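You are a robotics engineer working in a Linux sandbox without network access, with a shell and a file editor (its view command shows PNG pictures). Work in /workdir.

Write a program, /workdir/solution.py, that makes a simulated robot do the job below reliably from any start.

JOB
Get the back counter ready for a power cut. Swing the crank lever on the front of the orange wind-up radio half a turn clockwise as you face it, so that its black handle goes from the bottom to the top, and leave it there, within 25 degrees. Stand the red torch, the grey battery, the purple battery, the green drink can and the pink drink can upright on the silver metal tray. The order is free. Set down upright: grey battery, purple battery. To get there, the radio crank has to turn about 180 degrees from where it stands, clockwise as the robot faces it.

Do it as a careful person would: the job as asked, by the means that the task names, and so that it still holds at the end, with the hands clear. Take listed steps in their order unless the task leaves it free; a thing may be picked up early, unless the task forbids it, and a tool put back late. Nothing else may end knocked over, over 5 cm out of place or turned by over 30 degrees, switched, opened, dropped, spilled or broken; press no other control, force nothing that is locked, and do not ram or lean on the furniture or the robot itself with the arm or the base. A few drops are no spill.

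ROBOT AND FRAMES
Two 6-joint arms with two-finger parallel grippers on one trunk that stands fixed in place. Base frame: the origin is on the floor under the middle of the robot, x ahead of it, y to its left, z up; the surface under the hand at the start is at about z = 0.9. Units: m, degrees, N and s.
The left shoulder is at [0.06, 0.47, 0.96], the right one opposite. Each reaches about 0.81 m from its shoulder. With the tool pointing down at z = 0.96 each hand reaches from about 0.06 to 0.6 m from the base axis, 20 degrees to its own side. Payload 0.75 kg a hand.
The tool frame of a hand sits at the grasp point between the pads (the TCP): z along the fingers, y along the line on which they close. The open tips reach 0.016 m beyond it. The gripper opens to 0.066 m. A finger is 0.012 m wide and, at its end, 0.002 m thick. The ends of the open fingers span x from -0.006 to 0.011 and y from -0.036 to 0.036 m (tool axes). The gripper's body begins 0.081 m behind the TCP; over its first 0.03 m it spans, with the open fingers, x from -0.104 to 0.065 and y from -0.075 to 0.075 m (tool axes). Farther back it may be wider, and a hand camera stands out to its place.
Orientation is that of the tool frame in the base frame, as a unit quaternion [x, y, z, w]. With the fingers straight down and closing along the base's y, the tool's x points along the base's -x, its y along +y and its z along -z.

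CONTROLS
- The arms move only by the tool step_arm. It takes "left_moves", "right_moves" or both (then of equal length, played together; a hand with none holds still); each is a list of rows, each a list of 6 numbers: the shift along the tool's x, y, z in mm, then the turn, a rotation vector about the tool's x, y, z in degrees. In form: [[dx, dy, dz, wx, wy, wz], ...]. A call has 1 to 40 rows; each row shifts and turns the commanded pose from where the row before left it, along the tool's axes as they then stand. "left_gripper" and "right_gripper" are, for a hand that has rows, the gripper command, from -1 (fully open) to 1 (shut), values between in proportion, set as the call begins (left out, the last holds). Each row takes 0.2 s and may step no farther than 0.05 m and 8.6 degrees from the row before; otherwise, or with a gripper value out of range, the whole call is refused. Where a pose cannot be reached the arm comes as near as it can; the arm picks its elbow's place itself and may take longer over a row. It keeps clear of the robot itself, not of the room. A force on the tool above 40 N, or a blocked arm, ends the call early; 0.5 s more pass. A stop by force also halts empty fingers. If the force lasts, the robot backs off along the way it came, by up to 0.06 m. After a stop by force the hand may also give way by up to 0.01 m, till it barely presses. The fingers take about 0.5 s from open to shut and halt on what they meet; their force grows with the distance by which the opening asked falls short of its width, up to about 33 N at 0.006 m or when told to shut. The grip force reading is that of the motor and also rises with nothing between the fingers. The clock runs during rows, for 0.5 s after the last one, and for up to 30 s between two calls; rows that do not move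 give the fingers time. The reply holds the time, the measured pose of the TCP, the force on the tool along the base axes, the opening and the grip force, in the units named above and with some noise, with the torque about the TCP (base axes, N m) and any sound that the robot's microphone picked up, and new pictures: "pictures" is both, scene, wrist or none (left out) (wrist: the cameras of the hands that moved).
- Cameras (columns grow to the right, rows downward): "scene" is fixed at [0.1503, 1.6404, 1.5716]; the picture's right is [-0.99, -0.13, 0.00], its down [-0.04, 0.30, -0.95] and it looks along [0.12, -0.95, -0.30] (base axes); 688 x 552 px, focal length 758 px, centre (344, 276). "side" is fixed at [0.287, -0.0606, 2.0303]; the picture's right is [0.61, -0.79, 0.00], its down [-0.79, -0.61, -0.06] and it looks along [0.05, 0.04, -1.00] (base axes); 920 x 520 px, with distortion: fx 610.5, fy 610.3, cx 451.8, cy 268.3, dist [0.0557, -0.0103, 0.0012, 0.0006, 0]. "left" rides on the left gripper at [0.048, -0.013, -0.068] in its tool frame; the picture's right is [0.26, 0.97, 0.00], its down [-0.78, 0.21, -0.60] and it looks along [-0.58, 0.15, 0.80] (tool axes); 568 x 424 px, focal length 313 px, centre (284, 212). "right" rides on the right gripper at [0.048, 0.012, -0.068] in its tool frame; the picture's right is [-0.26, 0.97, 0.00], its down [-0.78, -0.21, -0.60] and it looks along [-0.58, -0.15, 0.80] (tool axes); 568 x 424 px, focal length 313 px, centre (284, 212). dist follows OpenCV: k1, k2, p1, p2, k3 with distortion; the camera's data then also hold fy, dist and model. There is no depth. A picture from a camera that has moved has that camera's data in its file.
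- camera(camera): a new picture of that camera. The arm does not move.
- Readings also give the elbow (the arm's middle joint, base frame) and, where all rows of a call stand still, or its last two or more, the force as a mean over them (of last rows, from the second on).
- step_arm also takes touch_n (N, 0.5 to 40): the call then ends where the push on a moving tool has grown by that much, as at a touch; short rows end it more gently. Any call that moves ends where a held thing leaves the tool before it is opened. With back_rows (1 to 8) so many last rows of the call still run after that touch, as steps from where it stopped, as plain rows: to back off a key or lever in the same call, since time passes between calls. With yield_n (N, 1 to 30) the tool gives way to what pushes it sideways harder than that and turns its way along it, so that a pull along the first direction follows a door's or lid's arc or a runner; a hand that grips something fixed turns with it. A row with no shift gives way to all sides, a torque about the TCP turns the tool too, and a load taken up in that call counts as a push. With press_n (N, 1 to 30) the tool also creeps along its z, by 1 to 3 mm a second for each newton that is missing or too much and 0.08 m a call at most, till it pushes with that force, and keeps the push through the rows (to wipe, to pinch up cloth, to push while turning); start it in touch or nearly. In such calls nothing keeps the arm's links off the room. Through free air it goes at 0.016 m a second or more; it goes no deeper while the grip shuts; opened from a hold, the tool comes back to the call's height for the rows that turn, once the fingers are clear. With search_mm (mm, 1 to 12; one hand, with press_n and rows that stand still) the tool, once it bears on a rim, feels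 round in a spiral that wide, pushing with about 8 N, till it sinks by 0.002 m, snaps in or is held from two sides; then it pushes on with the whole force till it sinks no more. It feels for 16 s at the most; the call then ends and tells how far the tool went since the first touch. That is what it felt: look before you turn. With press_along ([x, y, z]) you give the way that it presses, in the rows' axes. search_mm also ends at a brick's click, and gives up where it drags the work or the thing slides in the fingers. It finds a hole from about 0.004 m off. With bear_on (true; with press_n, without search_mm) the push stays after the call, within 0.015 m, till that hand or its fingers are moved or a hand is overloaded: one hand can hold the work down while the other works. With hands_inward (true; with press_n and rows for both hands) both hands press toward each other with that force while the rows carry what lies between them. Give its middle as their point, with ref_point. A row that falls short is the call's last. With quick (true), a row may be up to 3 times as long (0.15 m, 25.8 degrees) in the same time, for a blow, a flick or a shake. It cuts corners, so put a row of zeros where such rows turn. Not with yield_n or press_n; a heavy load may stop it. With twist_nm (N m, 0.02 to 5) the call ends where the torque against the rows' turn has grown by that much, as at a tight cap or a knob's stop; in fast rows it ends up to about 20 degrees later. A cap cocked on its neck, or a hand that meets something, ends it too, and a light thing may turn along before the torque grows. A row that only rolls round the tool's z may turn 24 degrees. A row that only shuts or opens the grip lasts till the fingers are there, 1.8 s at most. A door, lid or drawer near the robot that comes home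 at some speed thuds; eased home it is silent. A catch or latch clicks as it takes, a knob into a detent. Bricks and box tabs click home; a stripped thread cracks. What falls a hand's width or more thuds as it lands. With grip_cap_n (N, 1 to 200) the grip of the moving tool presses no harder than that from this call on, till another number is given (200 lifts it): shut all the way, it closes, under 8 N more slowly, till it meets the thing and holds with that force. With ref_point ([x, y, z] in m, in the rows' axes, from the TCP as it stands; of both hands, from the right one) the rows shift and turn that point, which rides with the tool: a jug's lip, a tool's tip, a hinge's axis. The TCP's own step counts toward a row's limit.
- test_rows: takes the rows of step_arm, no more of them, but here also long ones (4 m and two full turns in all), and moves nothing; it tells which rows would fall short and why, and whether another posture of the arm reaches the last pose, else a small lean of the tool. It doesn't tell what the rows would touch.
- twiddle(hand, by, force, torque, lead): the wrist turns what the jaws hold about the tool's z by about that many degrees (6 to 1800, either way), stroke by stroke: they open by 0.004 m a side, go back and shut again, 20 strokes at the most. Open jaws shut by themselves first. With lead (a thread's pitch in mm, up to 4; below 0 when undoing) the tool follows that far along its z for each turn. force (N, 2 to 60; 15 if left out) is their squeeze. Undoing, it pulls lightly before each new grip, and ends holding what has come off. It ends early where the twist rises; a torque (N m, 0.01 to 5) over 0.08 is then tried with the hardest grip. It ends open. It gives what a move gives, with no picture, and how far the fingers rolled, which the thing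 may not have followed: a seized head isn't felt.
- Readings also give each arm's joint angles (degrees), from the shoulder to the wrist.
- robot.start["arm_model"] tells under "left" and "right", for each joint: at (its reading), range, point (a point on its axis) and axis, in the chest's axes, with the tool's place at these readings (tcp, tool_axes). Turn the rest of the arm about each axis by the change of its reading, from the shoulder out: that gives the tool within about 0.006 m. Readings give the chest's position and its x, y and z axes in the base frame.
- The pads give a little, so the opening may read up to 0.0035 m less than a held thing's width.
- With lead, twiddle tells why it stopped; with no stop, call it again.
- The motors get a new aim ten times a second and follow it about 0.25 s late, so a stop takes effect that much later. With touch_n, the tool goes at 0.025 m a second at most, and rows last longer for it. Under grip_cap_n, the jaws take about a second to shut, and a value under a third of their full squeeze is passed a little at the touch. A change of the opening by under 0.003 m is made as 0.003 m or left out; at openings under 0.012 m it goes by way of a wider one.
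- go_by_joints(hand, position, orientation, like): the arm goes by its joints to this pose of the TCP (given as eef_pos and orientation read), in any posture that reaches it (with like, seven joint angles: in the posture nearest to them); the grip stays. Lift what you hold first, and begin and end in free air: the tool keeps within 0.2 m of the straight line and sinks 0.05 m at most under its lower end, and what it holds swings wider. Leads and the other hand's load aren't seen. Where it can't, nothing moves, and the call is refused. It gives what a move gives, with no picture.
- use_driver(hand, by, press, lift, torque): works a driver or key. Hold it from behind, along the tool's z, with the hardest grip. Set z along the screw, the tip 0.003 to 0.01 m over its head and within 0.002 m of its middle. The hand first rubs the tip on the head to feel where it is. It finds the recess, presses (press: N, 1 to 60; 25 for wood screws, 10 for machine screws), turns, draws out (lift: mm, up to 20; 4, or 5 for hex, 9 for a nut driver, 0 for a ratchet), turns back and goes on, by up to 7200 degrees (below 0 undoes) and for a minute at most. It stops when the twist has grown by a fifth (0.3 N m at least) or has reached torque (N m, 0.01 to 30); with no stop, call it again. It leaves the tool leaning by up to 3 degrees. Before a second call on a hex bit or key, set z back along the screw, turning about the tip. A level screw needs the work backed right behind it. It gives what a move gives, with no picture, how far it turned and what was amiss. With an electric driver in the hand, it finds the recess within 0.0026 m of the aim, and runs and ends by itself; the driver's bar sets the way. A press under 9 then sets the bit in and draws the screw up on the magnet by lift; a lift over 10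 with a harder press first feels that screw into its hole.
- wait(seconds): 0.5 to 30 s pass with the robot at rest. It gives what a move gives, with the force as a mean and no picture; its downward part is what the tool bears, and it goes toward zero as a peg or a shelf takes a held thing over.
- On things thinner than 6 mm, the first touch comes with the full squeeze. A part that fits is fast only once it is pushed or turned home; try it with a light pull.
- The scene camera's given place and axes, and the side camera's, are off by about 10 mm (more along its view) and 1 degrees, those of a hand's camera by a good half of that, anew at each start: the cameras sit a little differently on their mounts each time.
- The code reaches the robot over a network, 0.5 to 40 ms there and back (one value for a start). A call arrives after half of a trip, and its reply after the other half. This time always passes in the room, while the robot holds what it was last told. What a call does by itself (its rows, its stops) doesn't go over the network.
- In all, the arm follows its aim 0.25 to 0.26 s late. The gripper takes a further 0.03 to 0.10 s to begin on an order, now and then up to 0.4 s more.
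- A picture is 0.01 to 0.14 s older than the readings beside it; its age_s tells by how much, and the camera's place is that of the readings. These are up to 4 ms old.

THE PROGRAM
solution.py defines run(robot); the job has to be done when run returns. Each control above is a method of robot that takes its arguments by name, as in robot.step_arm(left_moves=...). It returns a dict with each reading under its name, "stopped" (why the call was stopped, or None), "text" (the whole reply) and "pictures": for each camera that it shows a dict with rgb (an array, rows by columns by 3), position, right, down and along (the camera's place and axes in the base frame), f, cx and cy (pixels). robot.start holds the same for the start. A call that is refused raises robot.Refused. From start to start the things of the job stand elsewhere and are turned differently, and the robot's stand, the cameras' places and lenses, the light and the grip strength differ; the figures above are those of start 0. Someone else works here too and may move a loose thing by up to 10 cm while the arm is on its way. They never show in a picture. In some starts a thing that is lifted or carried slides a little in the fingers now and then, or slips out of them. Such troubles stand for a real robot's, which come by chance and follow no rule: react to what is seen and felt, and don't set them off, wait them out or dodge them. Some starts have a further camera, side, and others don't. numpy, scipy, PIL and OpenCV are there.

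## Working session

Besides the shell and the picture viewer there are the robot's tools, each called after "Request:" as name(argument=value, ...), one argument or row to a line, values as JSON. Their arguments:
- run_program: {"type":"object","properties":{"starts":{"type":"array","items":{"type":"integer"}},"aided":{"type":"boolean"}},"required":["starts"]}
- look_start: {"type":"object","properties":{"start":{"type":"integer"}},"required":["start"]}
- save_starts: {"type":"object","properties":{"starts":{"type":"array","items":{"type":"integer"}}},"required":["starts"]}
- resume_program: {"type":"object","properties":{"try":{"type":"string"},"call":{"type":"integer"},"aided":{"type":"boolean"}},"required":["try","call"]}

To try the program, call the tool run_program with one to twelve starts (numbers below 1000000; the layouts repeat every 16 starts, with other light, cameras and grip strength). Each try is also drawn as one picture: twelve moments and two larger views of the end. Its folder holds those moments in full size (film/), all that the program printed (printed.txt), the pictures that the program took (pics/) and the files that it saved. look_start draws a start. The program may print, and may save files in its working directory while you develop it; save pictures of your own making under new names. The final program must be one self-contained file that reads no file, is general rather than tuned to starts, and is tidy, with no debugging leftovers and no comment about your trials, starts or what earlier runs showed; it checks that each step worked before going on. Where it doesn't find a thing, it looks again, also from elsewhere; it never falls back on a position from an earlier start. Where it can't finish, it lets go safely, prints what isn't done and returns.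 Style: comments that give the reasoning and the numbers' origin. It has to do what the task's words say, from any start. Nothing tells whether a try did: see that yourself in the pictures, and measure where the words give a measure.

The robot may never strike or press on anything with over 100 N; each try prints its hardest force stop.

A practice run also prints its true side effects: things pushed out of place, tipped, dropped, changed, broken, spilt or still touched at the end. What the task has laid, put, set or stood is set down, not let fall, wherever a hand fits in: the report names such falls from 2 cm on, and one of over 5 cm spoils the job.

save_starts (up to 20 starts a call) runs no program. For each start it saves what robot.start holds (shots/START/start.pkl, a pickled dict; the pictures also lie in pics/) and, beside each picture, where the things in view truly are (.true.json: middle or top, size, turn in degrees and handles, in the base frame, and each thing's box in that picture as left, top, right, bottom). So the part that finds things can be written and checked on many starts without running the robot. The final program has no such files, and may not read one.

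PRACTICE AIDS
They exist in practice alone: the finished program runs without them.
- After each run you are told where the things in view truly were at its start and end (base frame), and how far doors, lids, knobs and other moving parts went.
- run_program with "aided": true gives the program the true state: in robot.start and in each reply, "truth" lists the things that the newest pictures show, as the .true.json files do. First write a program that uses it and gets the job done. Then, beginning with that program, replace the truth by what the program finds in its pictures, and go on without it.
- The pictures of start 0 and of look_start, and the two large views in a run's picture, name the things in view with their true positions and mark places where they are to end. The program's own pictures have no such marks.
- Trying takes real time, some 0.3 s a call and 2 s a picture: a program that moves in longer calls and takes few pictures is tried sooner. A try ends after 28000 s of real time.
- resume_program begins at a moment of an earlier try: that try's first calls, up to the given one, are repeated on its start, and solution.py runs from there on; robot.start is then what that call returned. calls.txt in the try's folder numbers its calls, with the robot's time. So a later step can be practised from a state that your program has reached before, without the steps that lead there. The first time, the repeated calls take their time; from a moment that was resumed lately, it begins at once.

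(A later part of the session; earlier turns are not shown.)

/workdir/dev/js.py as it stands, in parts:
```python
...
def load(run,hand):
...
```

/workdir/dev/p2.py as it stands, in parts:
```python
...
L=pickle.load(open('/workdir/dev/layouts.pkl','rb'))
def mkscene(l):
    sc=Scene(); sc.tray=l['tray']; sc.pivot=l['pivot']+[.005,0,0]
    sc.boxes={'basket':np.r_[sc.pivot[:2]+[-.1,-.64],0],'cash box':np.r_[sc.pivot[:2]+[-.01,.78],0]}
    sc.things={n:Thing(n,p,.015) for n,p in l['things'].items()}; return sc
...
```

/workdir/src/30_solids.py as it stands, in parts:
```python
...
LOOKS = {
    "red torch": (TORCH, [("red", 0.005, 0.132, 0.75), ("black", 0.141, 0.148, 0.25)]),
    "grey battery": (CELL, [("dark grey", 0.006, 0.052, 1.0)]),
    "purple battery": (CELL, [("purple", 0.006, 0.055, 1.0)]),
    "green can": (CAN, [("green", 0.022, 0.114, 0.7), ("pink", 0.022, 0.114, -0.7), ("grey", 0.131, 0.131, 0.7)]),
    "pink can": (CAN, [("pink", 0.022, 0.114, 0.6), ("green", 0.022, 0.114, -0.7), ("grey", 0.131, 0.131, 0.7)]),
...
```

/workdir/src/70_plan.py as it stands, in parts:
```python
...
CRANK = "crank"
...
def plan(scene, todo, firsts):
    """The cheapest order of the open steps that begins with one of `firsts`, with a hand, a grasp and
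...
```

```bash
cd /workdir && cat src/70_plan.py src/80_arm.py
```

```text
# ---------------------------------------------------------------- order, grasps and spots

# How far from its foot a thing is held, its width there, the opening on the way in and its weight.
# Upright, each is held above its middle, so it hangs straight, and far enough below its top to stay
# in the pads if it slides a little. Lying, it is held close to its middle, so it doesn't swing.
Grip = namedtuple("Grip", "height width opening weight")
GRIPS = {CAN: Grip(0.095, 0.058, OPEN, 3.0), TORCH: Grip(0.135, 0.053, OPEN, 1.0), CELL: Grip(0.04, 0.033, 0.054, 1.2)}
LYING_GRIPS = {CAN: GRIPS[CAN]._replace(height=0.08), TORCH: GRIPS[TORCH]._replace(height=0.072, width=0.033),
               CELL: GRIPS[CELL]._replace(height=0.036)}
LEANS = np.array([25, 35, 45, 55, 62])[:, None, None]       # angles between the fingers and a thing's axis
SWINGS = np.arange(-45, 46, 15)                             # azimuths of the hand, from straight out
KNOB_OPENING = 0.052
KNOB_HOLD = 0.004       # the handle is held this far beyond the TCP, which spares that much reach
CARRY_HEIGHT = 0.035    # clears the tray's rim of 0.018 though the thing slides a little in the pads
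TRAY_FLOOR = np.array([0.18, 0.12])     # half the length and width inside the rim
CRANK = "crank"
Step = namedtuple("Step", "name hand take put")


def grip_for(thing):
    return (LYING_GRIPS if lies(thing.axis) else GRIPS)[thing.solid]


def above(grasp, top):
    """Straight over a grasp, with the fingertips a centimetre higher than the thing's top."""
    return shifted(grasp, UP * (top + 0.026 - grasp[..., 2:3]))


def lookout(grasp, top, lying):
    """Drawn back from `above` till most of the thing is in sight. The camera sees no more steeply
    down than the fingers point, so a tall thing and a big lean need more room."""
    axes = tool_axes(grasp)
    if lying:
        return shifted(above(grasp, top), 0.03 * axes[..., 0] * [1, 1, 0] - 0.05 * axes[..., 2])
    back = np.clip(1.1 * (top - TOP) * np.tan(np.radians(grasp[..., 4:5])) - 0.1, 0.045, 0.1)
    return shifted(above(grasp, top), 0.005 * UP - back * unit(axes[..., 2] * [1, 1, 0]))


def stages(grasps, top, lying):
    return [grasps, above(grasps, top), lookout(grasps, top, lying)]


def hold_point(foot, axis, grip):
    """Where the TCP goes. On a lying thing it stays a little high, so the tips clear the counter."""
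    point = foot + axis * grip.height
    return at_height(point, max(point[2], TOP + 0.022))


def upright_grasps(hand, places, grip):
    points = at_height(places, TOP + grip.height)[:, None]
    return make_poses(points, heading(points - SHOULDER[hand]) + SWINGS, LEANS)


def lying_grasps(hand, thing, leans):
    """What the upright grasps become when the thing lies, with the hand more or less above it."""
    solid, axis, leans = thing.solid, thing.axis, np.radians(leans)[..., None]
    point = hold_point(middle_of(solid, thing.place, axis) - axis * solid.height / 2, axis, grip_for(thing))
    aside, spin = unit(np.cross(UP, axis)), np.radians(np.tile(np.arange(-30, 31, 10), 2))[:, None]
    toward = np.cos(spin) * np.cross(aside, axis) + np.sin(spin) * aside
    x, z = -np.cos(leans) * toward - np.sin(leans) * axis, np.sin(leans) * toward - np.cos(leans) * axis
    # A hand that points back toward the robot is given as leaning backward, not as turned round.
    bearing = heading(point - SHOULDER[hand])
    outward = np.where(abs(wrapped(heading(z) - bearing)) > 90, -1, 1)
    poses = make_poses(point, bearing + wrapped(heading(outward[..., None] * z) - bearing),
                       outward * np.degrees(np.arccos(-z[..., 2])))
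    poses[..., 5] = heading((x[..., None] * tool_axes(poses)).sum(-2)) % 360 - np.repeat([0, 360], len(spin) // 2)
    return poses


def tried(poses, failed):
    """The cost of being close to grasps that have failed."""
    return sum(0.4 * np.exp(-(((poses - pose)[..., 3:] / 12) ** 2).sum(-1)) for pose in failed)


class Ways:
    """Poses that a hand could use, each with the stages that lead to it, and what they cost."""

    def __init__(self, hand, stages, width, fixed, extra):
        self.poses, self.known = stages[0], {}
        self.sweep = Sweep(hand, np.array(stages), hand_balls(hand, width))
        self.base = extra + risk(self.sweep.spare.min(0)) + sum(map(self.near, fixed))

    def near(self, obstacle):
        if obstacle not in self.known:
            self.known[obstacle] = risk(self.sweep.gap(obstacle).min(0))
        return self.known[obstacle]

    def cost(self, obstacles):
        return self.base + sum(map(self.near, obstacles))


class Carry:
    """The ways for one hand to stand one thing on the tray. The hand leans there by the angle at
    which it took hold of the thing's axis, so the thing comes down upright."""

    def __init__(self, scene, thing, hand):
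        self.thing, self.hand = thing, hand
        solid, grip, lying, fixed = thing.solid, grip_for(thing), lies(thing.axis), scene.fixtures()
        awkward = 0.03 * (SWINGS / 45) ** 2 + 0.03 * ((LEANS - 42) / 20) ** 2
        takes = lying_grasps(hand, thing, LEANS) if lying else upright_grasps(hand, thing.place[None], grip)
        self.take = Ways(hand, stages(takes, thing.top(), lying), grip.opening, fixed,
                         tried(takes, scene.failed[thing.name]) + (0 if lying else awkward))
        local = np.mgrid[-0.125:0.126:0.03125, -0.066:0.067:0.033].reshape(2, -1).T
        self.spots = scene.from_tray(local)
        rim = risk(TRAY_FLOOR - abs(local) - solid.radius - 0.008).sum(1)
        way, puts = thing.place - self.spots, upright_grasps(hand, self.spots, grip)
        arrival = shifted(puts, (0.06 * unit(way) + CARRY_HEIGHT * UP)[:, None])
        self.put = Ways(hand, [*stages(puts, TOP + solid.height, False), arrival], grip.opening, fixed,
                        awkward + (rim + 0.3 * np.linalg.norm(way, axis=1))[:, None])
        self.room, self.axis = solid.radius + 0.012, UP

    def choices(self, others):
        """(cost, step, what is there afterwards) for the best few spots."""
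        take, put = self.take.cost(others)[:, 0], self.put.cost(others)
        total = take.min(1)[:, None] + put.min(2)
        total += sum(risk(level_gap(other, *self.spots.T[:2]) - self.room) for other in others)
        for spot in np.argsort(total.min(0))[:20]:
            k = total[:, spot].argmin()
            step = Step(self.thing.name, self.hand, self.take.poses[k, 0, take[k].argmin()],
                        self.put.poses[k, spot, put[k, spot].argmin()])
            yield total[k, spot], step, Thing(self.thing.name, self.spots[spot], 0.01, self.axis).prism()


class Fetch(Carry):
    """A thing that lies far out, with its top away from the robot, can't be taken from that end.
    It is first brought, as it lies, close to a shoulder, where the hand can point backward too."""

    def __init__(self, scene, thing, hand):
        self.thing, self.hand = thing, hand
        grip, fixed = grip_for(thing), scene.fixtures()
        takes = lying_grasps(hand, thing, np.array([75, 100, 115, 125, 135, 142])[:, None, None]).reshape(-1, 1, 1, 6)
        takes = takes[np.argsort(-arm_shape(hand, takes)[2].ravel())[:30]]
        self.take = Ways(hand, stages(takes, thing.top(), True), grip.opening, fixed, tried(takes, scene.failed[thing.name]))
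        polar = np.mgrid[0.3:0.43:0.04, -10:61:7].reshape(2, -1).T * [1, INWARD[hand]]
        self.spots = from_polar(hand, np.c_[polar, np.full(len(polar), TOP), np.zeros((len(polar), 3))])[:, :3]
        puts = make_poses(at_height(self.spots, takes[0, 0, 0, 2])[:, None], polar[:, 1:] + SWINGS[1::2], takes[..., 4], takes[..., 5])
        self.room, self.axis = thing.solid.height / 2 + 0.03, thing.axis
        tray = prism(scene.tray, TRAY_FLOOR + 0.015, yaw=scene.tray[2])
        tight = risk(self.spots[:, 0] - scene.edge() - 0.09) + risk(level_gap(tray, *self.spots.T[:2]) - self.room + 0.02)
        self.put = Ways(hand, stages(puts, thing.top(), True), grip.opening, fixed,
                        (tight + 0.3 * np.linalg.norm(thing.place - self.spots, axis=1))[:, None])


def crank_poses(handle, angle, azimuth, lean, skew):
    """Poses at the handle. It doesn't spin on its lever, so the hand has to roll along with it or
    it would roll out of the pads. With no skew, a pad faces the way that the handle goes."""
    poses, lever = make_poses(handle, azimuth, lean), angle + skew
    x, y, _ = np.moveaxis((crank_arm(lever)[..., None] * tool_axes(poses)).sum(-2), -1, 0)
    poses[..., 5] = lever + wrapped(np.degrees(np.arctan2(y, x)) - lever)
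    return backed(poses, KNOB_HOLD)


def crank_lookout(pose):
    """Drawn back from the handle and upright, where the camera sees it with the radio's panels."""
    return backed(make_poses(pose[..., :3], pose[..., 3], np.minimum(pose[..., 4], 58)), 0.075)


class Stroke:
    """How one hand turns the crank through a part of its half turn.

    Far out, the shoulder's friction alone reads as 30 N, close to the force that stops the arm. So
    the shoulder stays where it is as far as it can, and the wrist swings the hand."""

    def __init__(self, scene, hand, start, end):
        self.hand, self.angles, self.failed = hand, np.linspace(start, end, 5), scene.failed[CRANK]
        self.handles = scene.pivot + handle_offset(self.angles[:, None])
        # Wherever the tray's rim truly runs, the camera under the hand should stay above it.
        self.fixed = [*scene.fixtures(crank=False), prism(scene.pivot - [0.31, 0, 0], (0.2, 0.3), top=TOP + 0.014)]
        things = list(scene.prisms().values())
        seeds = [[INWARD[hand] * azimuth, 60, skew] * 2 for azimuth in (5, 30) for skew in (0, -180)]
        _, self.row = max((maximise(lambda rows: -self.ways(rows).cost(things), seed, [10, 7, 15] * 2, 12, 64)
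                           for seed in seeds), key=lambda result: result[0])

    def poses(self, rows, handle, angle):
        """Poses for rows that hold azimuth, lean and skew at the stroke's start and at its end."""
        share = np.clip((angle - self.angles[0]) / (self.angles[-1] - self.angles[0]), -0.3, 1.2)
        return crank_poses(handle, angle, *(rows[..., k] + share * (rows[..., k + 3] - rows[..., k]) for k in range(3)))

    def pose(self, handle, angle):
        return self.poses(self.row, handle, angle)

    def ways(self, rows):
        poses = self.poses(rows, self.handles, self.angles[:, None])
        axes, (elbow, wrist, _) = tool_axes(poses), arm_shape(self.hand, poses)
        stretch = np.linalg.norm(wrist - SHOULDER[self.hand], axis=-1).max(0)
        shoulder, lift = (abs(np.diff(joint[..., 2], axis=0)).sum(0) for joint in (elbow, wrist))
        slant = abs(axes[..., 0, 1]).max(0)     # of the pads against the handle's axis
        twist = abs((axes[1:, ..., 2] * axes[:-1, ..., 0]).sum(-1)).sum(0)      # of the pads on the handle
        skews = (rows[:, [2, 5]] + 90) % 180 - 90
        awkward = (0.5 * (stretch / 0.58) ** 60 + 8 * shoulder + lift + 0.1 * (slant / 0.35) ** 4 + 0.1 * twist ** 2
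                   + 0.025 * ((skews / 30) ** 2).sum(1) + 0.04 * ((rows[:, 5] - rows[:, 2]) / 15) ** 2)
        return Ways(self.hand, [*poses, *backed(poses[[0, -1]], 0.05), crank_lookout(poses[0])], 0.032, self.fixed,
                    awkward + tried(poses[0], self.failed))


def strokes(scene, hand):
    """What is left of the half turn, in strokes short enough for the handle to stay in the pads."""
    ends = np.linspace(scene.angle, 180, 2 + int(abs(180 - scene.angle) / 52))
    return (Stroke(scene, hand, start, end) for start, end in zip(ends, ends[1:]))


class Swing:
    """What it costs one hand to turn the crank to the top."""

    def __init__(self, scene, hand):
        self.hand, self.ways = hand, [stroke.ways(stroke.row[None]) for stroke in strokes(scene, hand)]

    def choices(self, others):
        yield sum(ways.cost(others)[0] for ways in self.ways), Step(CRANK, self.hand, None, None), None


def options_for(scene, name):
    """The hands' ways to do a step, without those that are far worse than the best."""
    for kind in [Swing] if name == CRANK else [Carry, Fetch] if lies(scene.things[name].axis) else [Carry]:
        both = [Swing(scene, hand) if kind is Swing else kind(scene, scene.things[name], hand) for hand in HANDS]
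        alone = [next(option.choices([]))[0] for option in both]
        if min(alone) < 2.5:
            break
    return [option for option, cost in zip(both, alone) if cost < min(alone) + 0.5]


def plan(scene, todo, firsts):
    """The cheapest order of the open steps that begins with one of `firsts`, with a hand, a grasp and
    a spot for each: a beam search that keeps the best few beginnings for each set of finished steps."""
    options = {name: options_for(scene, name) for name in todo}
    beam = [(0.0, [], scene.prisms())]
    for _ in todo:
        grown = {}
        for cost, steps, stands in beam:
            done = {step.name for step in steps}
            for name in [name for name in todo if name not in done] if done else firsts:
                others = {other: stand for other, stand in stands.items() if other != name}
                for option in options[name]:
                    for extra, step, stand in option.choices(list(others.values())):
                        after = {**others, name: stand} if stand else others
                        grown.setdefault(frozenset(done | {name}), []).append((cost + extra, steps + [step], after))
        beam = []
        for group in grown.values():
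            group.sort(key=lambda entry: entry[0])
            distinct = {frozenset(entry[2].values()): entry for entry in reversed(group)}
            beam += sorted(distinct.values(), key=lambda entry: entry[0])[:15]
    return beam[0][:2]

# ---------------------------------------------------------------- one arm

# The shoulder and the elbow trail their command by a set angle whichever way they turn, and the
# shoulder also droops. Far out, that is 0.03 m between going up and going down. A little less than
# the measured angles is made up for, so that nothing overshoots.
FRICTION, DROOP = np.radians([0.8, 0.32]), np.radians([0.5, 0.0])


class Setback(Exception):
    """A step didn't work out; the job looks again and plans anew."""


class Arm:
    """One arm.

    pose:     where its tool is meant to be.
    command:  what the robot was last told, as (point, axes); rows are relative to that.
    """

    def __init__(self, robot, hand):
        self.robot, self.hand, self.bias = robot, hand, Bias(hand)
        self.read(robot.start)
        self.command, self.slack, self.weight = (self.tcp, self.axes), DROOP, 0.0
        self.pose = make_poses(self.tcp, heading(-self.axes[:, 0]), 0)

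    def read(self, reply):
        self.tcp = np.array(reply[self.hand + "_eef_pos"])
        self.axes = Rotation.from_quat(reply[self.hand + "_orientation"]).as_matrix()
        self.width, self.picture = reply[self.hand + "_width"], reply["pictures"].get(self.hand)
        self.force, self.reply = np.array(reply[self.hand + "_ft_force"]), reply
        self.pushing = None     # the arm's length and the force, while it is told to push

    def play(self, frames, rest=2, **options):
        """Command (point, axes) frames in turn, then stand still. Gives why it stopped, if it did."""
        rows, commands = [], [self.command]
        for point, axes in [*frames, *[frames[-1] if frames else self.command] * rest]:
            start, start_axes = commands[-1]
            spin = turn_vector(start_axes.T @ axes)
            count = 1 + int(max(np.linalg.norm(point - start) / 0.045, np.degrees(np.linalg.norm(spin)) / 8))
            for k in range(count):
                rows.append((np.r_[1000 * (point - start) @ commands[-1][1], np.degrees(spin)] / count).tolist())
                commands.append((start + (point - start) * (k + 1) / count, start_axes @ turn(spin * (k + 1) / count)))
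        for k in range(0, len(rows), 40):
            try:
                self.read(self.robot.step_arm(**{self.hand + "_moves": rows[k:k + 40]}, **options))
            except self.robot.Refused as why:
                return f"a move was refused: {why}"
            self.command = commands[min(k + 40, len(rows))]
            stopped = self.reply["stopped"] or self.hand + " hand out of reach" in self.reply["text"] and "out of reach"
            if stopped:
                self.reset()
                return stopped
        return None

    def reset(self):
        """After a stop, or a pose out of reach, the robot changes its command without telling just
        how. Sending the arm to where it is makes the command known again."""
        self.command, self.slack = (self.tcp, self.axes), DROOP
        try:
            self.read(self.robot.go_by_joints(hand=self.hand, position=self.tcp.tolist(),
                                              orientation=self.reply[self.hand + "_orientation"],
                                              like=self.reply[self.hand + "_joint angles"]))
        except self.robot.Refused as why:
            print(f"The {self.hand} arm's command may be a little off: {why}")

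    def follow(self, poses, speed=0.15, **options):
        """Go through poses at about a speed in m/s, easing in and out."""
        poses = np.vstack([self.pose, poses])
        legs = np.diff(poses, axis=0)
        rows = np.maximum(np.linalg.norm(legs[:, :3], axis=1) / (0.2 * speed), abs(legs[:, 3:]).sum(1) / (40 * speed))
        marks = np.r_[0, np.cumsum(rows + 1e-6)]
        pace = np.r_[0, np.cumsum(np.sin(np.linspace(0.25, np.pi - 0.25, 1 + int(1.3 * marks[-1]))) ** 0.5)]
        poses = np.array([np.interp(marks[-1] * pace / pace[-1], marks, column) for column in poses.T]).T
        frames = []
        for pose, change in zip(poses[1:], np.diff(elbow_for(self.hand, backed(poses, WRIST_TO_TCP)[:, :3])[1], axis=0)):
            self.slack = np.clip(self.slack + 5 * change, -FRICTION, FRICTION)      # crosses over as a joint turns back
            frames.append(braced(self.hand, pose, self.weight * UP, self.slack - DROOP))
        stopped = self.play(frames, **options)
        self.pose = poses[-1]
        if stopped:
            miss = np.linalg.norm(poses[:, :3] - self.tcp, axis=1) + 0.1 * np.linalg.norm(tool_axes(poses) - self.axes, axis=(1, 2))
            self.pose = np.r_[self.tcp, poses[miss.argmin(), 3:]]
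            raise Setback(stopped)

    def shift(self, shift, speed=0.06, **options):
        self.follow(shifted(self.pose, shift), speed, **options)

    def rise(self, height):
        """Straight up till the readings show a height."""
        for _ in range(4):
            if self.tcp[2] < height - 0.004:
                self.shift((height - self.tcp[2]) * UP, 0.05, rest=1)

    def settle(self, point, tolerance):
        """Friction leaves the tool some millimetres off its aim, so the aim is moved by what is
        missing, till that is within a tolerance: ahead, to the side and up."""
        side = unit(self.axes[:, 1] * [1, 1, 0])
        frame = np.array([np.cross(side, UP), side, UP])
        for _ in range(7):
            missing = frame @ (point - self.tcp)
            if (abs(missing) <= tolerance).all():
                return
            self.shift(np.clip(0.8 * missing * (abs(missing) > 0.5 * np.array(tolerance)), -0.01, 0.01) @ frame, rest=1)

    def squared(self, pose, axis):
        """The pose, rolled so that the fingers truly close at right angles to an axis."""
        axes = tool_axes(pose)
        x, y, _ = axis @ turn(self.bias.tilt(pose[:3], axes)[0]) @ axes
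        return pose + [0, 0, 0, 0, 0, np.clip(np.degrees(np.arctan(y / x)), -15, 15)]

    def fingers(self, opening, rest=4, **options):
        self.play([], rest, **{self.hand + "_gripper": 1 - 2 * opening / OPEN}, **options)

    def look(self):
        self.picture = None
        for _ in range(3):
            self.play([], 1, pictures="wrist")
            if self.picture:
                return View(self.picture, (self.tcp, self.axes), self.width, self.bias)
        raise Setback(f"the {self.hand} camera gives no picture")

    def push(self, pose, force, **options):
        """Make for a pose against a force, which is built up by 6 N a row.

        Along its own length a stretched arm is stiff, some 20 N a millimetre. So the wrist is sent
        that way only so far that the whole reading stays under the 40 N that stop the arm; what is
        left over, the hand makes up by swinging."""
        def length_at(point, axes):
            return np.linalg.norm(point - WRIST_TO_TCP * axes[:, 2] - SHOULDER[self.hand])

        last_length, last_force = self.pushing or (length_at(*self.command), np.zeros(3))
        line = unit(arm_shape(self.hand, pose)[1] - SHOULDER[self.hand])
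        wanted, *nudged = (length_at(pose[:3], tool_axes(pose + nudge)) for nudge in np.eye(6)[[0, 3, 4]])
        softness = (UPPER_ARM ** 2 - wanted ** 2 / 4) / 210
        along, room = line @ (force - last_force - self.force), 28 - 0.6 * np.linalg.norm(force)
        length = np.clip(wanted, last_length - softness * (along + room), last_length - softness * (along - room))
        slope = np.array(nudged) - wanted
        pose = pose + np.r_[0, 0, 0, np.clip(slope * (length - wanted) / (slope @ slope + 0.0005 ** 2), -5, 5), 0]
        self.pose = shifted(pose, (length - length_at(pose[:3], tool_axes(pose))) * line)
        forces = np.linspace(last_force, force, 2 + int(np.linalg.norm(force - last_force) / 6))[1:]
        if not self.play([braced(self.hand, self.pose, force) for force in forces], 1, **options):
            self.pushing = length, force
```

```bash
cd /workdir && cat src/90_job.py dev/hook.py; cat dev/p2.py dev/lib.py
```

```text
# ---------------------------------------------------------------- the job

GRIP_FORCE = 20         # holds a full can well and doesn't dent it
KNOB_FORCE = 9          # the pads have to twist on the crank's handle; a hard grip triples the effort
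SURVEY_HEIGHT = 1.27    # as high as the wrist can still look down from
SAFE_HEIGHT = 1.09      # the fingertips clear the torch, which is the tallest thing
ATTEMPTS = 6            # setbacks after which a step is given up


def perch(hand, bearing):
    """High and drawn in, out of the other arm's way, with the camera toward a bearing."""
    return from_polar(hand, [0.2, bearing, SURVEY_HEIGHT, 0, 12, 0])


def viewpoint(hand, point, back, height, lean):
    """So far short of a point, or as near to that as the arm gets without stretching."""
    span, wrist = point - SHOULDER[hand], -WRIST_TO_TCP * tool_axes(np.array([0, 0, 0, 0, lean, 0]))[:, 2]
    farthest = np.sqrt(0.575 ** 2 - (height + wrist[2] - SHOULDER[hand][2]) ** 2) - wrist[0]
    return from_polar(hand, [np.clip(np.hypot(*span[:2]) - back, 0.19, farthest), heading(span), height, 0, lean, 0])


class Load:
    """A thing in the fingers, in the tool's frame."""

    def __init__(self, arm, thing, grasp, middle, axis):
        self.thing, self.grip, self.grasp = thing, grip_for(thing), grasp
        self.middle, self.axis = (middle - grasp[:3]) @ arm.axes, axis @ arm.axes
        self.floor = arm.tcp[2] - self.depth(arm.axes)      # the counter's height as this hand reads it

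    def depth(self, axes):
        """How far under the TCP its lowest point is."""
        solid = self.thing.solid
        return middle_of(solid, self.middle, axes @ self.axis)[2] - TOP - axes[2] @ self.middle

    def balls(self):
        solid = self.thing.solid
        along = np.linspace(-0.5, 0.5, 5)[:, None] * (solid.height - solid.radius)
        return np.c_[self.middle + along * self.axis, np.full(5, solid.radius)]

    def held(self, arm):
        return arm.width > 0.6 * self.grip.width

    def where(self, arm):
        """The thing as it is if it is let go now."""
        axis = arm.axes @ self.axis
        return Thing(self.thing.name, at_height(arm.tcp + arm.axes @ self.middle, TOP), 0.008, axis if lies(axis) else UP)


class Job:
    def __init__(self, robot):
        self.arms = {hand: Arm(robot, hand) for hand in HANDS}
        self.scene, self.setbacks = Scene(), Counter()
        self.push = 2.0     # what the crank takes, as far as is known

    # ---- getting about and looking

    def travel(self, arm, goal):
        obstacles = [*self.scene.fixtures(), *self.scene.prisms().values()]
        arm.follow(find_route(arm.hand, arm.pose, goal, hand_balls(arm.hand, arm.width), obstacles))

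    def park(self, arm):
        goal = perch(arm.hand, heading(at_height(self.scene.tray, TOP) - SHOULDER[arm.hand]))
        if np.linalg.norm(goal[:3] - arm.pose[:3]) > 0.03:
            self.travel(arm, goal)

    def other(self, hand):
        return self.arms[HANDS[hand == HANDS[0]]]

    def choose(self, hand):
        """The arm that is to work, with the other one out of its way."""
        self.park(self.other(hand))
        return self.arms[hand]

    def look_from(self, hand, pose):
        arm = self.choose(hand)
        self.travel(arm, pose)
        return arm.look()

    def withdraw(self, arm):
        """After a setback: open, draw back a little and go straight up, above all that stands."""
        for attempt in range(3):
            try:
                if arm.tcp[2] < SAFE_HEIGHT - 0.01:
                    arm.weight = 0.0
                    arm.fingers(OPEN)
                    if arm.tcp[0] > self.scene.pivot[0] - 0.11 or attempt:
                        arm.follow(shifted(backed(arm.pose, 0.04), 0.015 * UP), 0.05)
                    arm.rise(SAFE_HEIGHT)
                return
            except Setback as why:
                print("While drawing back:", why)

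    def sweep_views(self, arm, bearings):
        """Pictures from high up, where nothing can be hit, the first from where the hand is."""
        shots = [(arm.picture, (arm.tcp, arm.axes))]
        if arm.pose[4] == 0:
            arm.follow(arm.pose + [0, 0, 0.05, 0, 10, 0], rest=0)
        for bearing in bearings:
            ends = to_polar(arm.hand, np.array([arm.pose, perch(arm.hand, INWARD[arm.hand] * bearing)]))
            arm.follow(from_polar(arm.hand, np.linspace(*ends, 9)), pictures="wrist")
            shots.append((arm.picture, (arm.tcp, arm.axes)))
        quality, mount = fit_mount(arm.hand, [picture for picture, _ in shots], shots[-1][1])
        if quality > 0.3:
            arm.bias.mount = mount
        return [View(picture, pose, OPEN, arm.bias) for picture, pose in shots]

    def survey(self):
        """Find the radio, the tray and the things; from other bearings if the first don't show them."""
        scene, views = self.scene, []
        for bearings in ((50, 25, 0), (60, 37, 12)):
            left, right = (self.sweep_views(arm, bearings) for arm in self.arms.values())
            views += left + right
            radios = [RadioSighting(view) for view in left[:2] + right[:2]]
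            radio = max(radios, key=lambda sighting: sighting.score)
            if radio.score < 0.42:
                continue
            scene.pivot, scene.pivot_error, scene.angle = radio.place, radio.error, radio.angle
            for sighting in radios:
                if sighting.score > 0.5 and level_distance(sighting.place, radio.place) < 0.06:
                    sighting.view.bias.learn(sighting.view, sighting.tilt)
            scene.see_things([view.align() for view in views])
            score, tray = fit_box([view.align() for view in views], "tray")
            if score > 0.5:
                scene.tray = tray
                for name in ("basket", "cash box"):
                    score, pose = fit_box(views, name)
                    if score > 0.2:
                        scene.boxes[name] = pose
                return self.view_tray()
        raise Setback("the radio or the tray isn't in sight")

    def view_tray(self):
        """Both hands look at the tray from close above; their errors partly cancel."""
        scene = self.scene
        views = [self.look_from(hand, viewpoint(hand, at_height(scene.tray, TOP), 0.12, 1.18, 8)) for hand in HANDS]
        seen = scene.see_things(views)
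        scene.tray = np.mean([fit_box([view.align()], "tray", scene.tray)[1] for view in views], 0)
        return seen

    def viewpoints(self, name):
        """Where to look for a thing: round its last place first, then over the whole counter."""
        if name in self.scene.things:
            place = self.scene.things[name].place
            for hand in sorted(HANDS, key=lambda hand: level_distance(place, SHOULDER[hand])):
                yield hand, viewpoint(hand, place, 0.12, 1.13, 20)
                yield hand, viewpoint(hand, place, 0.05, 1.18, 0)
        for hand in HANDS:
            for radius, bearing in ((0.22, 55), (0.4, 45), (0.4, 20), (0.22, 20), (0.22, -20), (0.4, -10)):
                yield hand, from_polar(hand, [radius, INWARD[hand] * bearing, 1.18, 0, 10, 0])

    def look_for(self, name):
        for hand, pose in self.viewpoints(name):
            if name in self.scene.see_things([self.look_from(hand, pose)]):
                return
        self.setbacks[name] += ATTEMPTS // 2 - 1        # a second search is all that is worth it
        raise Setback(f"the {name} is nowhere in sight")

    def preview(self, name, hand):
        """A look from a safe height at what a step is about, and at what stands round it."""
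        scene = self.scene
        point, back, lean = (scene.pivot, 0.22, 30) if name == CRANK else (scene.things[name].place, 0.12, 20)
        view = self.look_from(hand, viewpoint(hand, point, back, 1.12, lean))
        seen = scene.see_things([view])
        if not (scene.see_radio(view) if name == CRANK else name in seen):
            raise Setback(f"the {name} doesn't show where it was")

    # ---- the crank

    def swing_crank(self, step):
        """Stroke by stroke, with a close look before and after each."""
        scene, arm = self.scene, self.choose(step.hand)
        arm.fingers(KNOB_OPENING)
        for _ in range(9):
            stroke, believed = next(strokes(scene, arm.hand)), scene.angle
            hold = stroke.pose(stroke.handles[0, 0], believed)
            scene.failed[CRANK].append(hold)        # till it has worked
            sighting = scene.see_radio(self.look_from(arm.hand, crank_lookout(hold)))
            if not sighting:
                raise Setback("the crank isn't in sight")
            if CRANK in self.open_steps() and abs(scene.angle - believed) < 15:
                self.take_handle(arm, stroke, sighting)
                try:
                    self.wind(arm, stroke)
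                finally:
                    self.leave_handle(arm)
            elif CRANK not in self.open_steps():
                return
            scene.failed[CRANK].pop()
        raise Setback("the crank doesn't get to the top")

    def take_handle(self, arm, stroke, sighting):
        """Come in slowly along the fingers. The readings' error changes as the wrist rolls, so the
        handle is sighted once more with the wrist as it will hold it."""
        angle, handle = sighting.angle, sighting.handle
        arm.follow(shifted(backed(stroke.pose(handle, angle), 0.06), 0.008 * UP))
        again = RadioSighting(arm.look(), sighting.place)
        if again.score > 0.35 and np.linalg.norm(again.handle - handle) < 0.02:
            handle = again.handle
        hold = stroke.pose(handle, angle)
        near = backed(hold, 0.035)
        arm.follow(near, 0.06)
        arm.settle(near[:3], [0.003, 0.003, 0.003])
        arm.shift(hold[:3] - arm.tcp, 0.03)
        arm.settle(hold[:3], [0.003, 0.0025, 0.0025])
        arm.fingers(0, 7, grip_cap_n=KNOB_FORCE)
        if not 0.016 < arm.width < 0.032:
            self.leave_handle(arm)
            raise Setback("the crank's handle isn't in the fingers")

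    def leave_handle(self, arm):
        """Stop pushing, open and draw back."""
        arm.pose, arm.slack = np.r_[arm.tcp, arm.pose[3:]], DROOP
        arm.play([(arm.tcp, arm.axes)])
        arm.fingers(KNOB_OPENING)
        arm.follow([shifted(arm.pose, 0.004 * UP), shifted(backed(arm.pose, 0.06), 0.01 * UP)], 0.07)

    def wind(self, arm, stroke):
        """Lead the handle round to the end of a stroke. Each command lies a few degrees ahead of
        it, and beyond that by as much as the arm gives way to the push. That push grows while the
        crank stays behind and drops when it runs ahead."""
        scene, goal = self.scene, stroke.angles[-1]
        handle = arm.tcp + KNOB_HOLD * arm.axes[:, 2]
        centre, way = handle - CRANK_RADIUS * crank_arm(scene.angle), np.sign(goal - scene.angle)
        stalls = 0
        while way * (goal - scene.angle) > 2 and stalls < 14:
            before, aim = scene.angle, scene.angle + 8 * way
            arm.push(stroke.pose(handle + CRANK_RADIUS * (crank_arm(aim) - crank_arm(before)), aim),
                     self.push * crank_arm(aim + 90 * way), grip_cap_n=max(KNOB_FORCE, 4 + self.push / 2))
            handle = arm.tcp + KNOB_HOLD * arm.axes[:, 2]
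            _, y, z = handle - centre
            if abs(np.hypot(y, z) - CRANK_RADIUS) > 0.013 or arm.width < 0.016:
                raise Setback("the crank's handle slipped out")
            scene.angle = (np.degrees(np.arctan2(y, -z)) + 90) % 360 - 90
            stalls += way * (scene.angle - before) < 2
            # A degree of the crank is 0.9 mm, for which the arm pushes with about 0.3 N.
            self.push = np.clip(self.push + 0.3 * way * (aim - scene.angle), 0, 30)
        self.push = max(self.push - 2, 0)

    # ---- the five things

    def move_thing(self, step):
        """Take a thing to its spot. If it can't get there, it goes back to where it was."""
        scene, arm = self.scene, self.choose(step.hand)
        thing = scene.things[step.name]
        arm.fingers(grip_for(thing).opening)
        sighting = scene.see_things([self.look_from(arm.hand, lookout(step.take, thing.top(), lies(thing.axis)))]).get(step.name)
        if not sighting:
            scene.failed[step.name].append(step.take)
            raise Setback(f"the {step.name} doesn't show where it was")
        if level_distance(sighting.place, thing.place) > 0.02 or sighting.axis @ thing.axis < 0.97:
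            return      # the plan no longer fits
        load = self.pick(arm, scene.things[step.name], sighting, step.take)
        put = step.put
        if not lies(tool_axes(put) @ load.axis):
            put = arm.squared(put + [0, 0, 0, 0, np.degrees(np.arccos(-load.axis[2])) - put[4], 0], UP)
        try:
            for goal in (put, put, load.grasp):
                try:
                    self.carry(arm, load, goal)
                    break
                except Setback as why:
                    if not load.held(arm):
                        raise
                    print(f"While carrying the {step.name}:", why)
            self.set_down(arm, load)
        finally:
            scene.things[step.name] = load.where(arm)
        self.let_go(arm, load)

    def pick(self, arm, thing, sighting, take):
        """Come down round the thing from straight above and close on it."""
        solid, grip = thing.solid, grip_for(thing)
        self.scene.failed[thing.name].append(take)      # till it has worked
        grasp = arm.squared(np.r_[hold_point(sighting.foot, sighting.axis, grip), take[3:]], thing.axis)
        over = above(grasp, thing.top() + sighting.rise)
        arm.follow(over, 0.08)
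        arm.settle(over[:3], [0.003, 0.0012, 0.008])
        self.check = fit_thing(arm.look(), thing.name, sighting.place, thing.axis, 0.004)
        arm.shift(grasp[:3] - over[:3], 0.04)
        if arm.tcp[2] - grasp[2] > 0.012:
            raise Setback(f"a finger came down on the {thing.name}")
        arm.settle(grasp[:3], [0.004, 0.003, 0.003])
        arm.fingers(0, 7, grip_cap_n=GRIP_FORCE)
        if abs(arm.width - grip.width + 0.001) > 0.006:
            raise Setback(f"the {thing.name} isn't in the fingers")
        self.scene.failed[thing.name].pop()
        arm.weight = grip.weight
        return Load(arm, thing, grasp, grasp[:3] + thing.axis * (solid.height / 2 - grip.height), thing.axis)

    def carry(self, arm, load, put):
        """Slowly, and no higher than the tray's rim asks for, so that a slip does little harm."""
        scene = self.scene
        arm.rise(load.floor + load.depth(arm.axes) + CARRY_HEIGHT)
        goal = np.r_[put[:2], load.floor + load.depth(tool_axes(put)) + CARRY_HEIGHT, put[3:]]
        obstacles = [*scene.fixtures(), *scene.prisms(load.thing.name).values()]
        balls = np.r_[hand_balls(arm.hand, arm.width), load.balls()]
        arm.follow(find_route(arm.hand, np.r_[arm.tcp, arm.pose[3:]], goal, balls, obstacles, scene.edge()), 0.06)
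        arm.settle(goal[:3], [0.006, 0.006, 1.0])
        self.watch = self.other(arm.hand).look()

    def set_down(self, arm, load):
        """Lower it till the hand no longer follows: then it rests on what is under it."""
        floor = load.floor + load.depth(arm.axes)
        try:
            arm.shift(min(floor + 0.018 - arm.tcp[2], -0.005) * UP, 0.04, rest=1)
            heights = [arm.tcp[2] + 0.005, arm.tcp[2]]
            while (len(heights) < 3 or heights[-3] - heights[-1] > 0.003) and arm.tcp[2] > floor - 0.03:
                arm.shift(-0.004 * UP, 0.03, rest=1)
                heights.append(arm.tcp[2])
        except Setback:
            if arm.tcp[2] > floor + 0.012 or not load.held(arm):
                raise

    def let_go(self, arm, load):
        """Open, leave straight up and see that the thing stays as it was put."""
        thing, put = self.scene.things[load.thing.name], np.r_[arm.tcp, arm.pose[3:]]
        top = thing.top() + arm.tcp[2] - load.depth(arm.axes) - TOP
        arm.weight = 0.0
        arm.fingers(load.grip.opening)
        arm.rise(above(put, top)[2])
        arm.follow(shifted(lookout(put, top, lies(thing.axis)), SAG * UP), 0.08)
        if thing.name not in self.scene.see_things([arm.look()]):
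            raise Setback(f"the {thing.name} doesn't show where it was put")

    # ---- the whole

    def open_steps(self):
        return [CRANK] * int(abs(self.scene.angle - 180) > 12) + [name for name in LOOKS if not self.scene.on_tray(name)]

    def attempt(self, name, action, *arguments):
        """Do a part of a step. After a setback the hands get clear and its thing is looked for anew."""
        try:
            action(*arguments)
            return True
        except Setback as why:
            print(f"Setback ({name}):", why)
            self.setbacks[name] += 1
            if name in self.scene.things:
                self.scene.things[name].lost, self.scene.things[name].error = True, 0.03
            for arm in self.arms.values():
                self.withdraw(arm)
            return False

    def do_step(self, step, todo):
        self.preview(step.name, step.hand)
        if step.name in self.open_steps():
            step = plan(self.scene, todo, [step.name])[1][0]
            (self.swing_crank if step.name == CRANK else self.move_thing)(step)

    def confirm(self):
        """Look at everything again, since a later step may have upset an earlier one."""
        scene, seen = self.scene, self.view_tray()
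        for name in LOOKS:
            if scene.on_tray(name) and name not in seen:
                scene.things[name].lost = True
        hand = min(HANDS, key=lambda hand: level_distance(scene.pivot, SHOULDER[hand]))
        self.preview(CRANK, hand)

    def work(self):
        """Step by step till a last look finds nothing left that is worth trying."""
        scene, confirmed = self.scene, False
        for _ in range(40):
            todo = [name for name in self.open_steps() if self.setbacks[name] < ATTEMPTS]
            missing = [name for name in todo if name != CRANK and scene.missing(name)]
            if missing:
                self.attempt(missing[0], self.look_for, missing[0])
            elif todo:
                # A step that keeps failing waits for the others, which may make room for it.
                fewest = min(self.setbacks[name] // 2 for name in todo)
                step = plan(scene, todo, [name for name in todo if self.setbacks[name] // 2 == fewest])[1][0]
                self.attempt(step.name, self.do_step, step, todo)
                confirmed = False
            elif confirmed or self.setbacks["last look"] > 1:
                break
            else:
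                confirmed = self.attempt("last look", self.confirm)


def run(robot):
    job = Job(robot)
    if not any(job.attempt("first look", job.survey) for _ in range(2)):
        print("Nothing is done: the radio and the tray weren't found.")
        return
    job.work()
    for arm in job.arms.values():
        job.attempt("leaving", job.park, arm)
    left = job.open_steps()
    print("Not done: " + ", ".join(left) if left else "Done: the crank is at the top and all five things stand on the tray.")

# ================= DEBUG HOOK
import pickle, time, traceback, inspect
np.set_printoptions(precision=3, suppress=True, linewidth=220)
_LOG=[]; _F=open('trace.txt','w'); _T={}
def dbg(*a): print('[%d]'%len(_LOG),*a,file=_F,flush=True)
def mm(v): return '('+' '.join('%.1f'%(1000*x) for x in np.ravel(v))+')'
class _Rob:
    def __init__(s,r): s.r=r; s.start=r.start; s.Refused=r.Refused; s.keep('start',{},r.start)
    def keep(s,name,kw,rep):
        _LOG.append((name,kw,rep)); _T['last']=rep
        if rep.get('truth'): _T['truth']=rep['truth']
        if rep.get('stopped'): dbg('STOPPED',rep['stopped'][8:110])
        return rep
    def __getattr__(s,name): return lambda **kw: s.keep(name,kw,getattr(s.r,name)(**kw))
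_TN={'red torch':'torch','grey battery':'torch battery','purple battery':'torch battery','green can':'drink can','pink can':'drink can'}
def _near(name,p):
    c=[t for t in _T.get('truth',[]) if t['name']==_TN.get(name,name)]
    return min(c,key=lambda t:level_distance(t['centre'],p)) if c else None
def _wrap(cls,name,after=None,before=None):
    f=getattr(cls,name)
    def g(s,*a,**k):
        if before: before(s,*a,**k)
        r=f(s,*a,**k)
        if after: after(s,r,*a,**k)
        return r
    setattr(cls,name,g)
def _play(s,r,*a,**k):
    L=_T['last']
    who=[f.function for f in inspect.stack(0)[2:10] if f.function not in('g','follow','push','look_from','<listcomp>')][:2]
    dbg('  ',s.hand[0],'/'.join(who[::-1]),'t%.0f'%L['time'],'(%.0f %.0f %.1f)'%tuple(1000*s.tcp),'lag',mm(s.tcp-s.command[0]),'r%.1f'%np.degrees(np.linalg.norm(turn_vector(s.axes@s.command[1].T))),'F','%.0f,%.0f,%.0f'%tuple(L[s.hand+'_ft_force']),'w%.1f g%.0f'%(1000*s.width,L[s.hand+'_finger_force']),*(['ang %.0f'%_T['job'].scene.angle,'push %.0f'%_T['job'].push,s.pose[3:].round(),'q',np.round(L[s.hand+'_joint angles'])[[1,3]]] if 'wind' in who else []))
_wrap(Arm,'play',_play)
_wrap(Arm,'follow',lambda s,r,*a,**k:(_F.seek(_F.tell()-1),print(' off',mm(s.tcp-s.pose[:3]),file=_F)))
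def _bias(b): return np.degrees(np.linalg.solve(b.weights,b.evidence)).round(1)
def _st(s,r,views):
    for n,g in r.items():
        t=_near(n,g.place)
        dbg('see',n,'%.2f seen %.2f rng %.2f'%(g.score,g.seen,g.range),'at',mm(s.things[n].place[:2]),*(['err',mm((g.place-t['centre'])[:2]),'tilt',t['tilt']] if t else []),*(['LIES %.0f %.0f'%(heading(g.axis),np.degrees(g.axis[2]))] if lies(g.axis) else ['axis',np.degrees(g.axis[:2]).round(1)]),'bias',_bias(g.view.bias))
_wrap(Scene,'see_things',_st)
def _sr(r,_,view,*a):
    t=_near('radio crank',r.place)
    dbg('radio','%.2f %.0f'%(r.score,r.angle),mm(r.place),'handle',mm(r.handle),*([t['now'],mm(r.handle-t['handles'][0])] if t else []),'tilt',np.degrees(r.tilt).round(1),'bias',_bias(view.bias))
_wrap(RadioSighting,'__init__',_sr)
_fb=fit_box
def fit_box(views,name,near=None):
    q,T=r=_fb(views,name,near); t=name=='tray' and _near('baking tray',T)
    dbg('box',name,'%.2f'%q,T,*([mm(T[:2]-t['centre'][:2]),'%.1f'%((np.degrees(T[2])-t['yaw']+90)%180-90)] if t else [])); return r
_plan=plan
def plan(scene,todo,*a):
    c,st=r=_plan(scene,todo,*a); dbg('PLAN %.2f'%c,[x.name[:6]+x.hand[0] for x in st],st[0].take,st[0].put); return r
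_run=run
def run(robot):
    _wrap(Job,'__init__',lambda s,r,*a:_T.__setitem__('job',s))
    try: _run(_Rob(robot))
    except Exception: dbg(traceback.format_exc()); raise
    finally:
        pickle.dump(_LOG,open('log.pkl','wb')); print('calls',len(_LOG),'time',_T['last']['time'],'cpu %.0f'%time.process_time())
def _pk(s,r,arm,thing,sighting,grasp):
    c=getattr(s,'check',None); h=r.grip.height; side=tool_axes(grasp)[:,1]
    if c:
        d=(c.foot+c.axis*h)-(sighting.foot+sighting.axis*h)
        dbg('hover check %.2f seen %.2f'%(c.score,c.seen),'side',mm(d@side),'ahead',mm(d@np.cross(side,UP)),'up',mm(d[2]),'roll %.1f'%r.grasp[5],'floor',mm(r.floor))
_wrap(Job,'pick',_pk)
_wrap(Job,'set_down',lambda s,r,arm,load:dbg('contact',mm(arm.tcp[2]-load.floor-load.depth(arm.axes))),lambda s,arm,load:dbg('carried at',mm(arm.tcp[2]-load.floor-load.depth(arm.axes))))
def _sb(s,*a): Exception.__init__(s,*a); dbg('SETBACK',*a)
Setback.__init__=_sb
from lib import *
import time
L=pickle.load(open('/workdir/dev/layouts.pkl','rb'))
def mkscene(l):
    sc=Scene(); sc.tray=l['tray']; sc.pivot=l['pivot']+[.005,0,0]
    sc.boxes={'basket':np.r_[sc.pivot[:2]+[-.1,-.64],0],'cash box':np.r_[sc.pivot[:2]+[-.01,.78],0]}
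    sc.things={n:Thing(n,p,.015) for n,p in l['things'].items()}; return sc
if __name__=='__main__':
  for s in [int(x) for x in sys.argv[1:]] or sorted(L):
    l=L[s]; sc=mkscene(l); t0=time.time(); oth=list(sc.prisms().values())
    sw=[list(strokes(sc,h)) for h in HANDS]; cs=[sum(st.ways(st.row[None]).cost(oth)[0] for st in x) for x in sw]; w=sw[int(np.argmin(cs))]; hand=w[0].hand
    print(s,sc.pivot[:2],hand,np.round(cs,2),'%.1fs'%(time.time()-t0))
    for st in w:
        P=st.poses(st.row[None],st.handles,st.angles[:,None])[:,0]; S=Sweep(hand,P,hand_balls(hand,KNOB_OPENING)); el,wr,sp=arm_shape(hand,P); ln=np.linalg.norm(wr-SHOULDER[hand],axis=-1)
        F=sc.fixtures(False); r=st.row
        print('    c %.2f az %3d>%3d lean %d>%d skew %4d>%4d len %.3f>%.3f sh %2d lift %3d spare %2d slant %.2f gap rim %3d fix %3d things %3d'%(st.ways(r[None]).cost(oth)[0],r[0],r[3],r[1],r[4],r[2],r[5],ln[0],ln[-1],1000*abs(np.diff(el[:,2])).sum(),1000*(wr[-1,2]-wr[0,2]),1000*sp.min(),abs(tool_axes(P)[:,0,1]).max(),1000*min(S.gap(x).min() for x in F[-4:]),1000*min(S.gap(x).min() for x in F[:-4]),1000*min(S.gap(x).min() for x in oth)))
import sys,glob; sys.path.insert(0,'/workdir/dev')
from data import *
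from viz import mont
for f in sorted(glob.glob('/workdir/src/[1-7]*.py')): exec(compile(open(f).read(),f,'exec'))
MO=pickle.load(open('/workdir/dev/mounts3.pkl','rb'))
np.set_printoptions(precision=3,suppress=True,linewidth=200)
def line(im,v,a,b,col): cv2.line(im,tuple(np.int32(np.clip(v.project(a),-3000,3000)*16-8)),tuple(np.int32(np.clip(v.project(b),-3000,3000)*16-8)),col,1,cv2.LINE_AA,4)
def draw_pts(im,v,X,T,w,col=(0,255,0)):
    for x,t,k in zip(X[0],T[0],np.broadcast_to(w,X.shape[:2])[0]):
        if k>0: line(im,v,x-t*.3,x+t*.3,col)
def draw(im,v,g,col=(0,255,0)):
    draw_pts(im,v,*LOOKS[g.name][0].outline(v.eye,g.foot[None],g.axis[None]),col)
    cv2.putText(im,'%s %.2f %.2f'%(g.name[:2]+g.name[-3],g.edges,g.colour),tuple(np.int32(np.clip(v.project(g.foot),12,400+0*v.centre))),0,.45,(255,255,0),1)
TN={'red torch':'torch','grey battery':'torch battery','purple battery':'torch battery','green can':'drink can','pink can':'drink can'}
```

```bash
cd /workdir && export OMP_NUM_THREADS=1 OPENBLAS_NUM_THREADS=1 && cat > dev/p5.py <<'E'
from p2 import *
for s in [int(x) for x in sys.argv[1:]]:
    sc=mkscene(L[s]); t0=time.time(); todo=[CRANK,*LOOKS]
    c,st=plan(sc,todo,todo)
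    print(s,'%.2f'%c,'%.1fs'%(time.time()-t0),[(x.name[:6],x.hand[0],None if x.take is None else x.take[3:].round().tolist()) for x in st])
E
cd dev && python p5.py 0 4 5 7
```

```text
Traceback (most recent call last):
  File "/workdir/dev/p5.py", line 3, in <module>
    sc=mkscene(L[s]); t0=time.time(); todo=[CRANK,*LOOKS]
               ~^^^
KeyError: 0
```

```bash
cd /workdir/dev && export OMP_NUM_THREADS=1 OPENBLAS_NUM_THREADS=1 && python -c "
import pickle; L=pickle.load(open('layouts.pkl','rb')); print(sorted(L))" && python p5.py 20 21 22 23
```

```text
[1, 2, 3, 5, 6, 7, 8, 9, 10, 11, 12, 13, 14, 15, 16, 20]
20 2.03 3.3s [('crank', 'l', None), ('red to', 'l', [-61.0, 62.0, 0.0]), ('grey b', 'r', [8.0, 45.0, 0.0]), ('purple', 'r', [-3.0, 45.0, 0.0]), ('green ', 'l', [-4.0, 35.0, 0.0]), ('pink c', 'l', [-0.0, 35.0, 0.0])]Traceback (most recent call last):
  File "/workdir/dev/p5.py", line 3, in <module>
    sc=mkscene(L[s]); t0=time.time(); todo=[CRANK,*LOOKS]
               ~^^^
KeyError: 21
```

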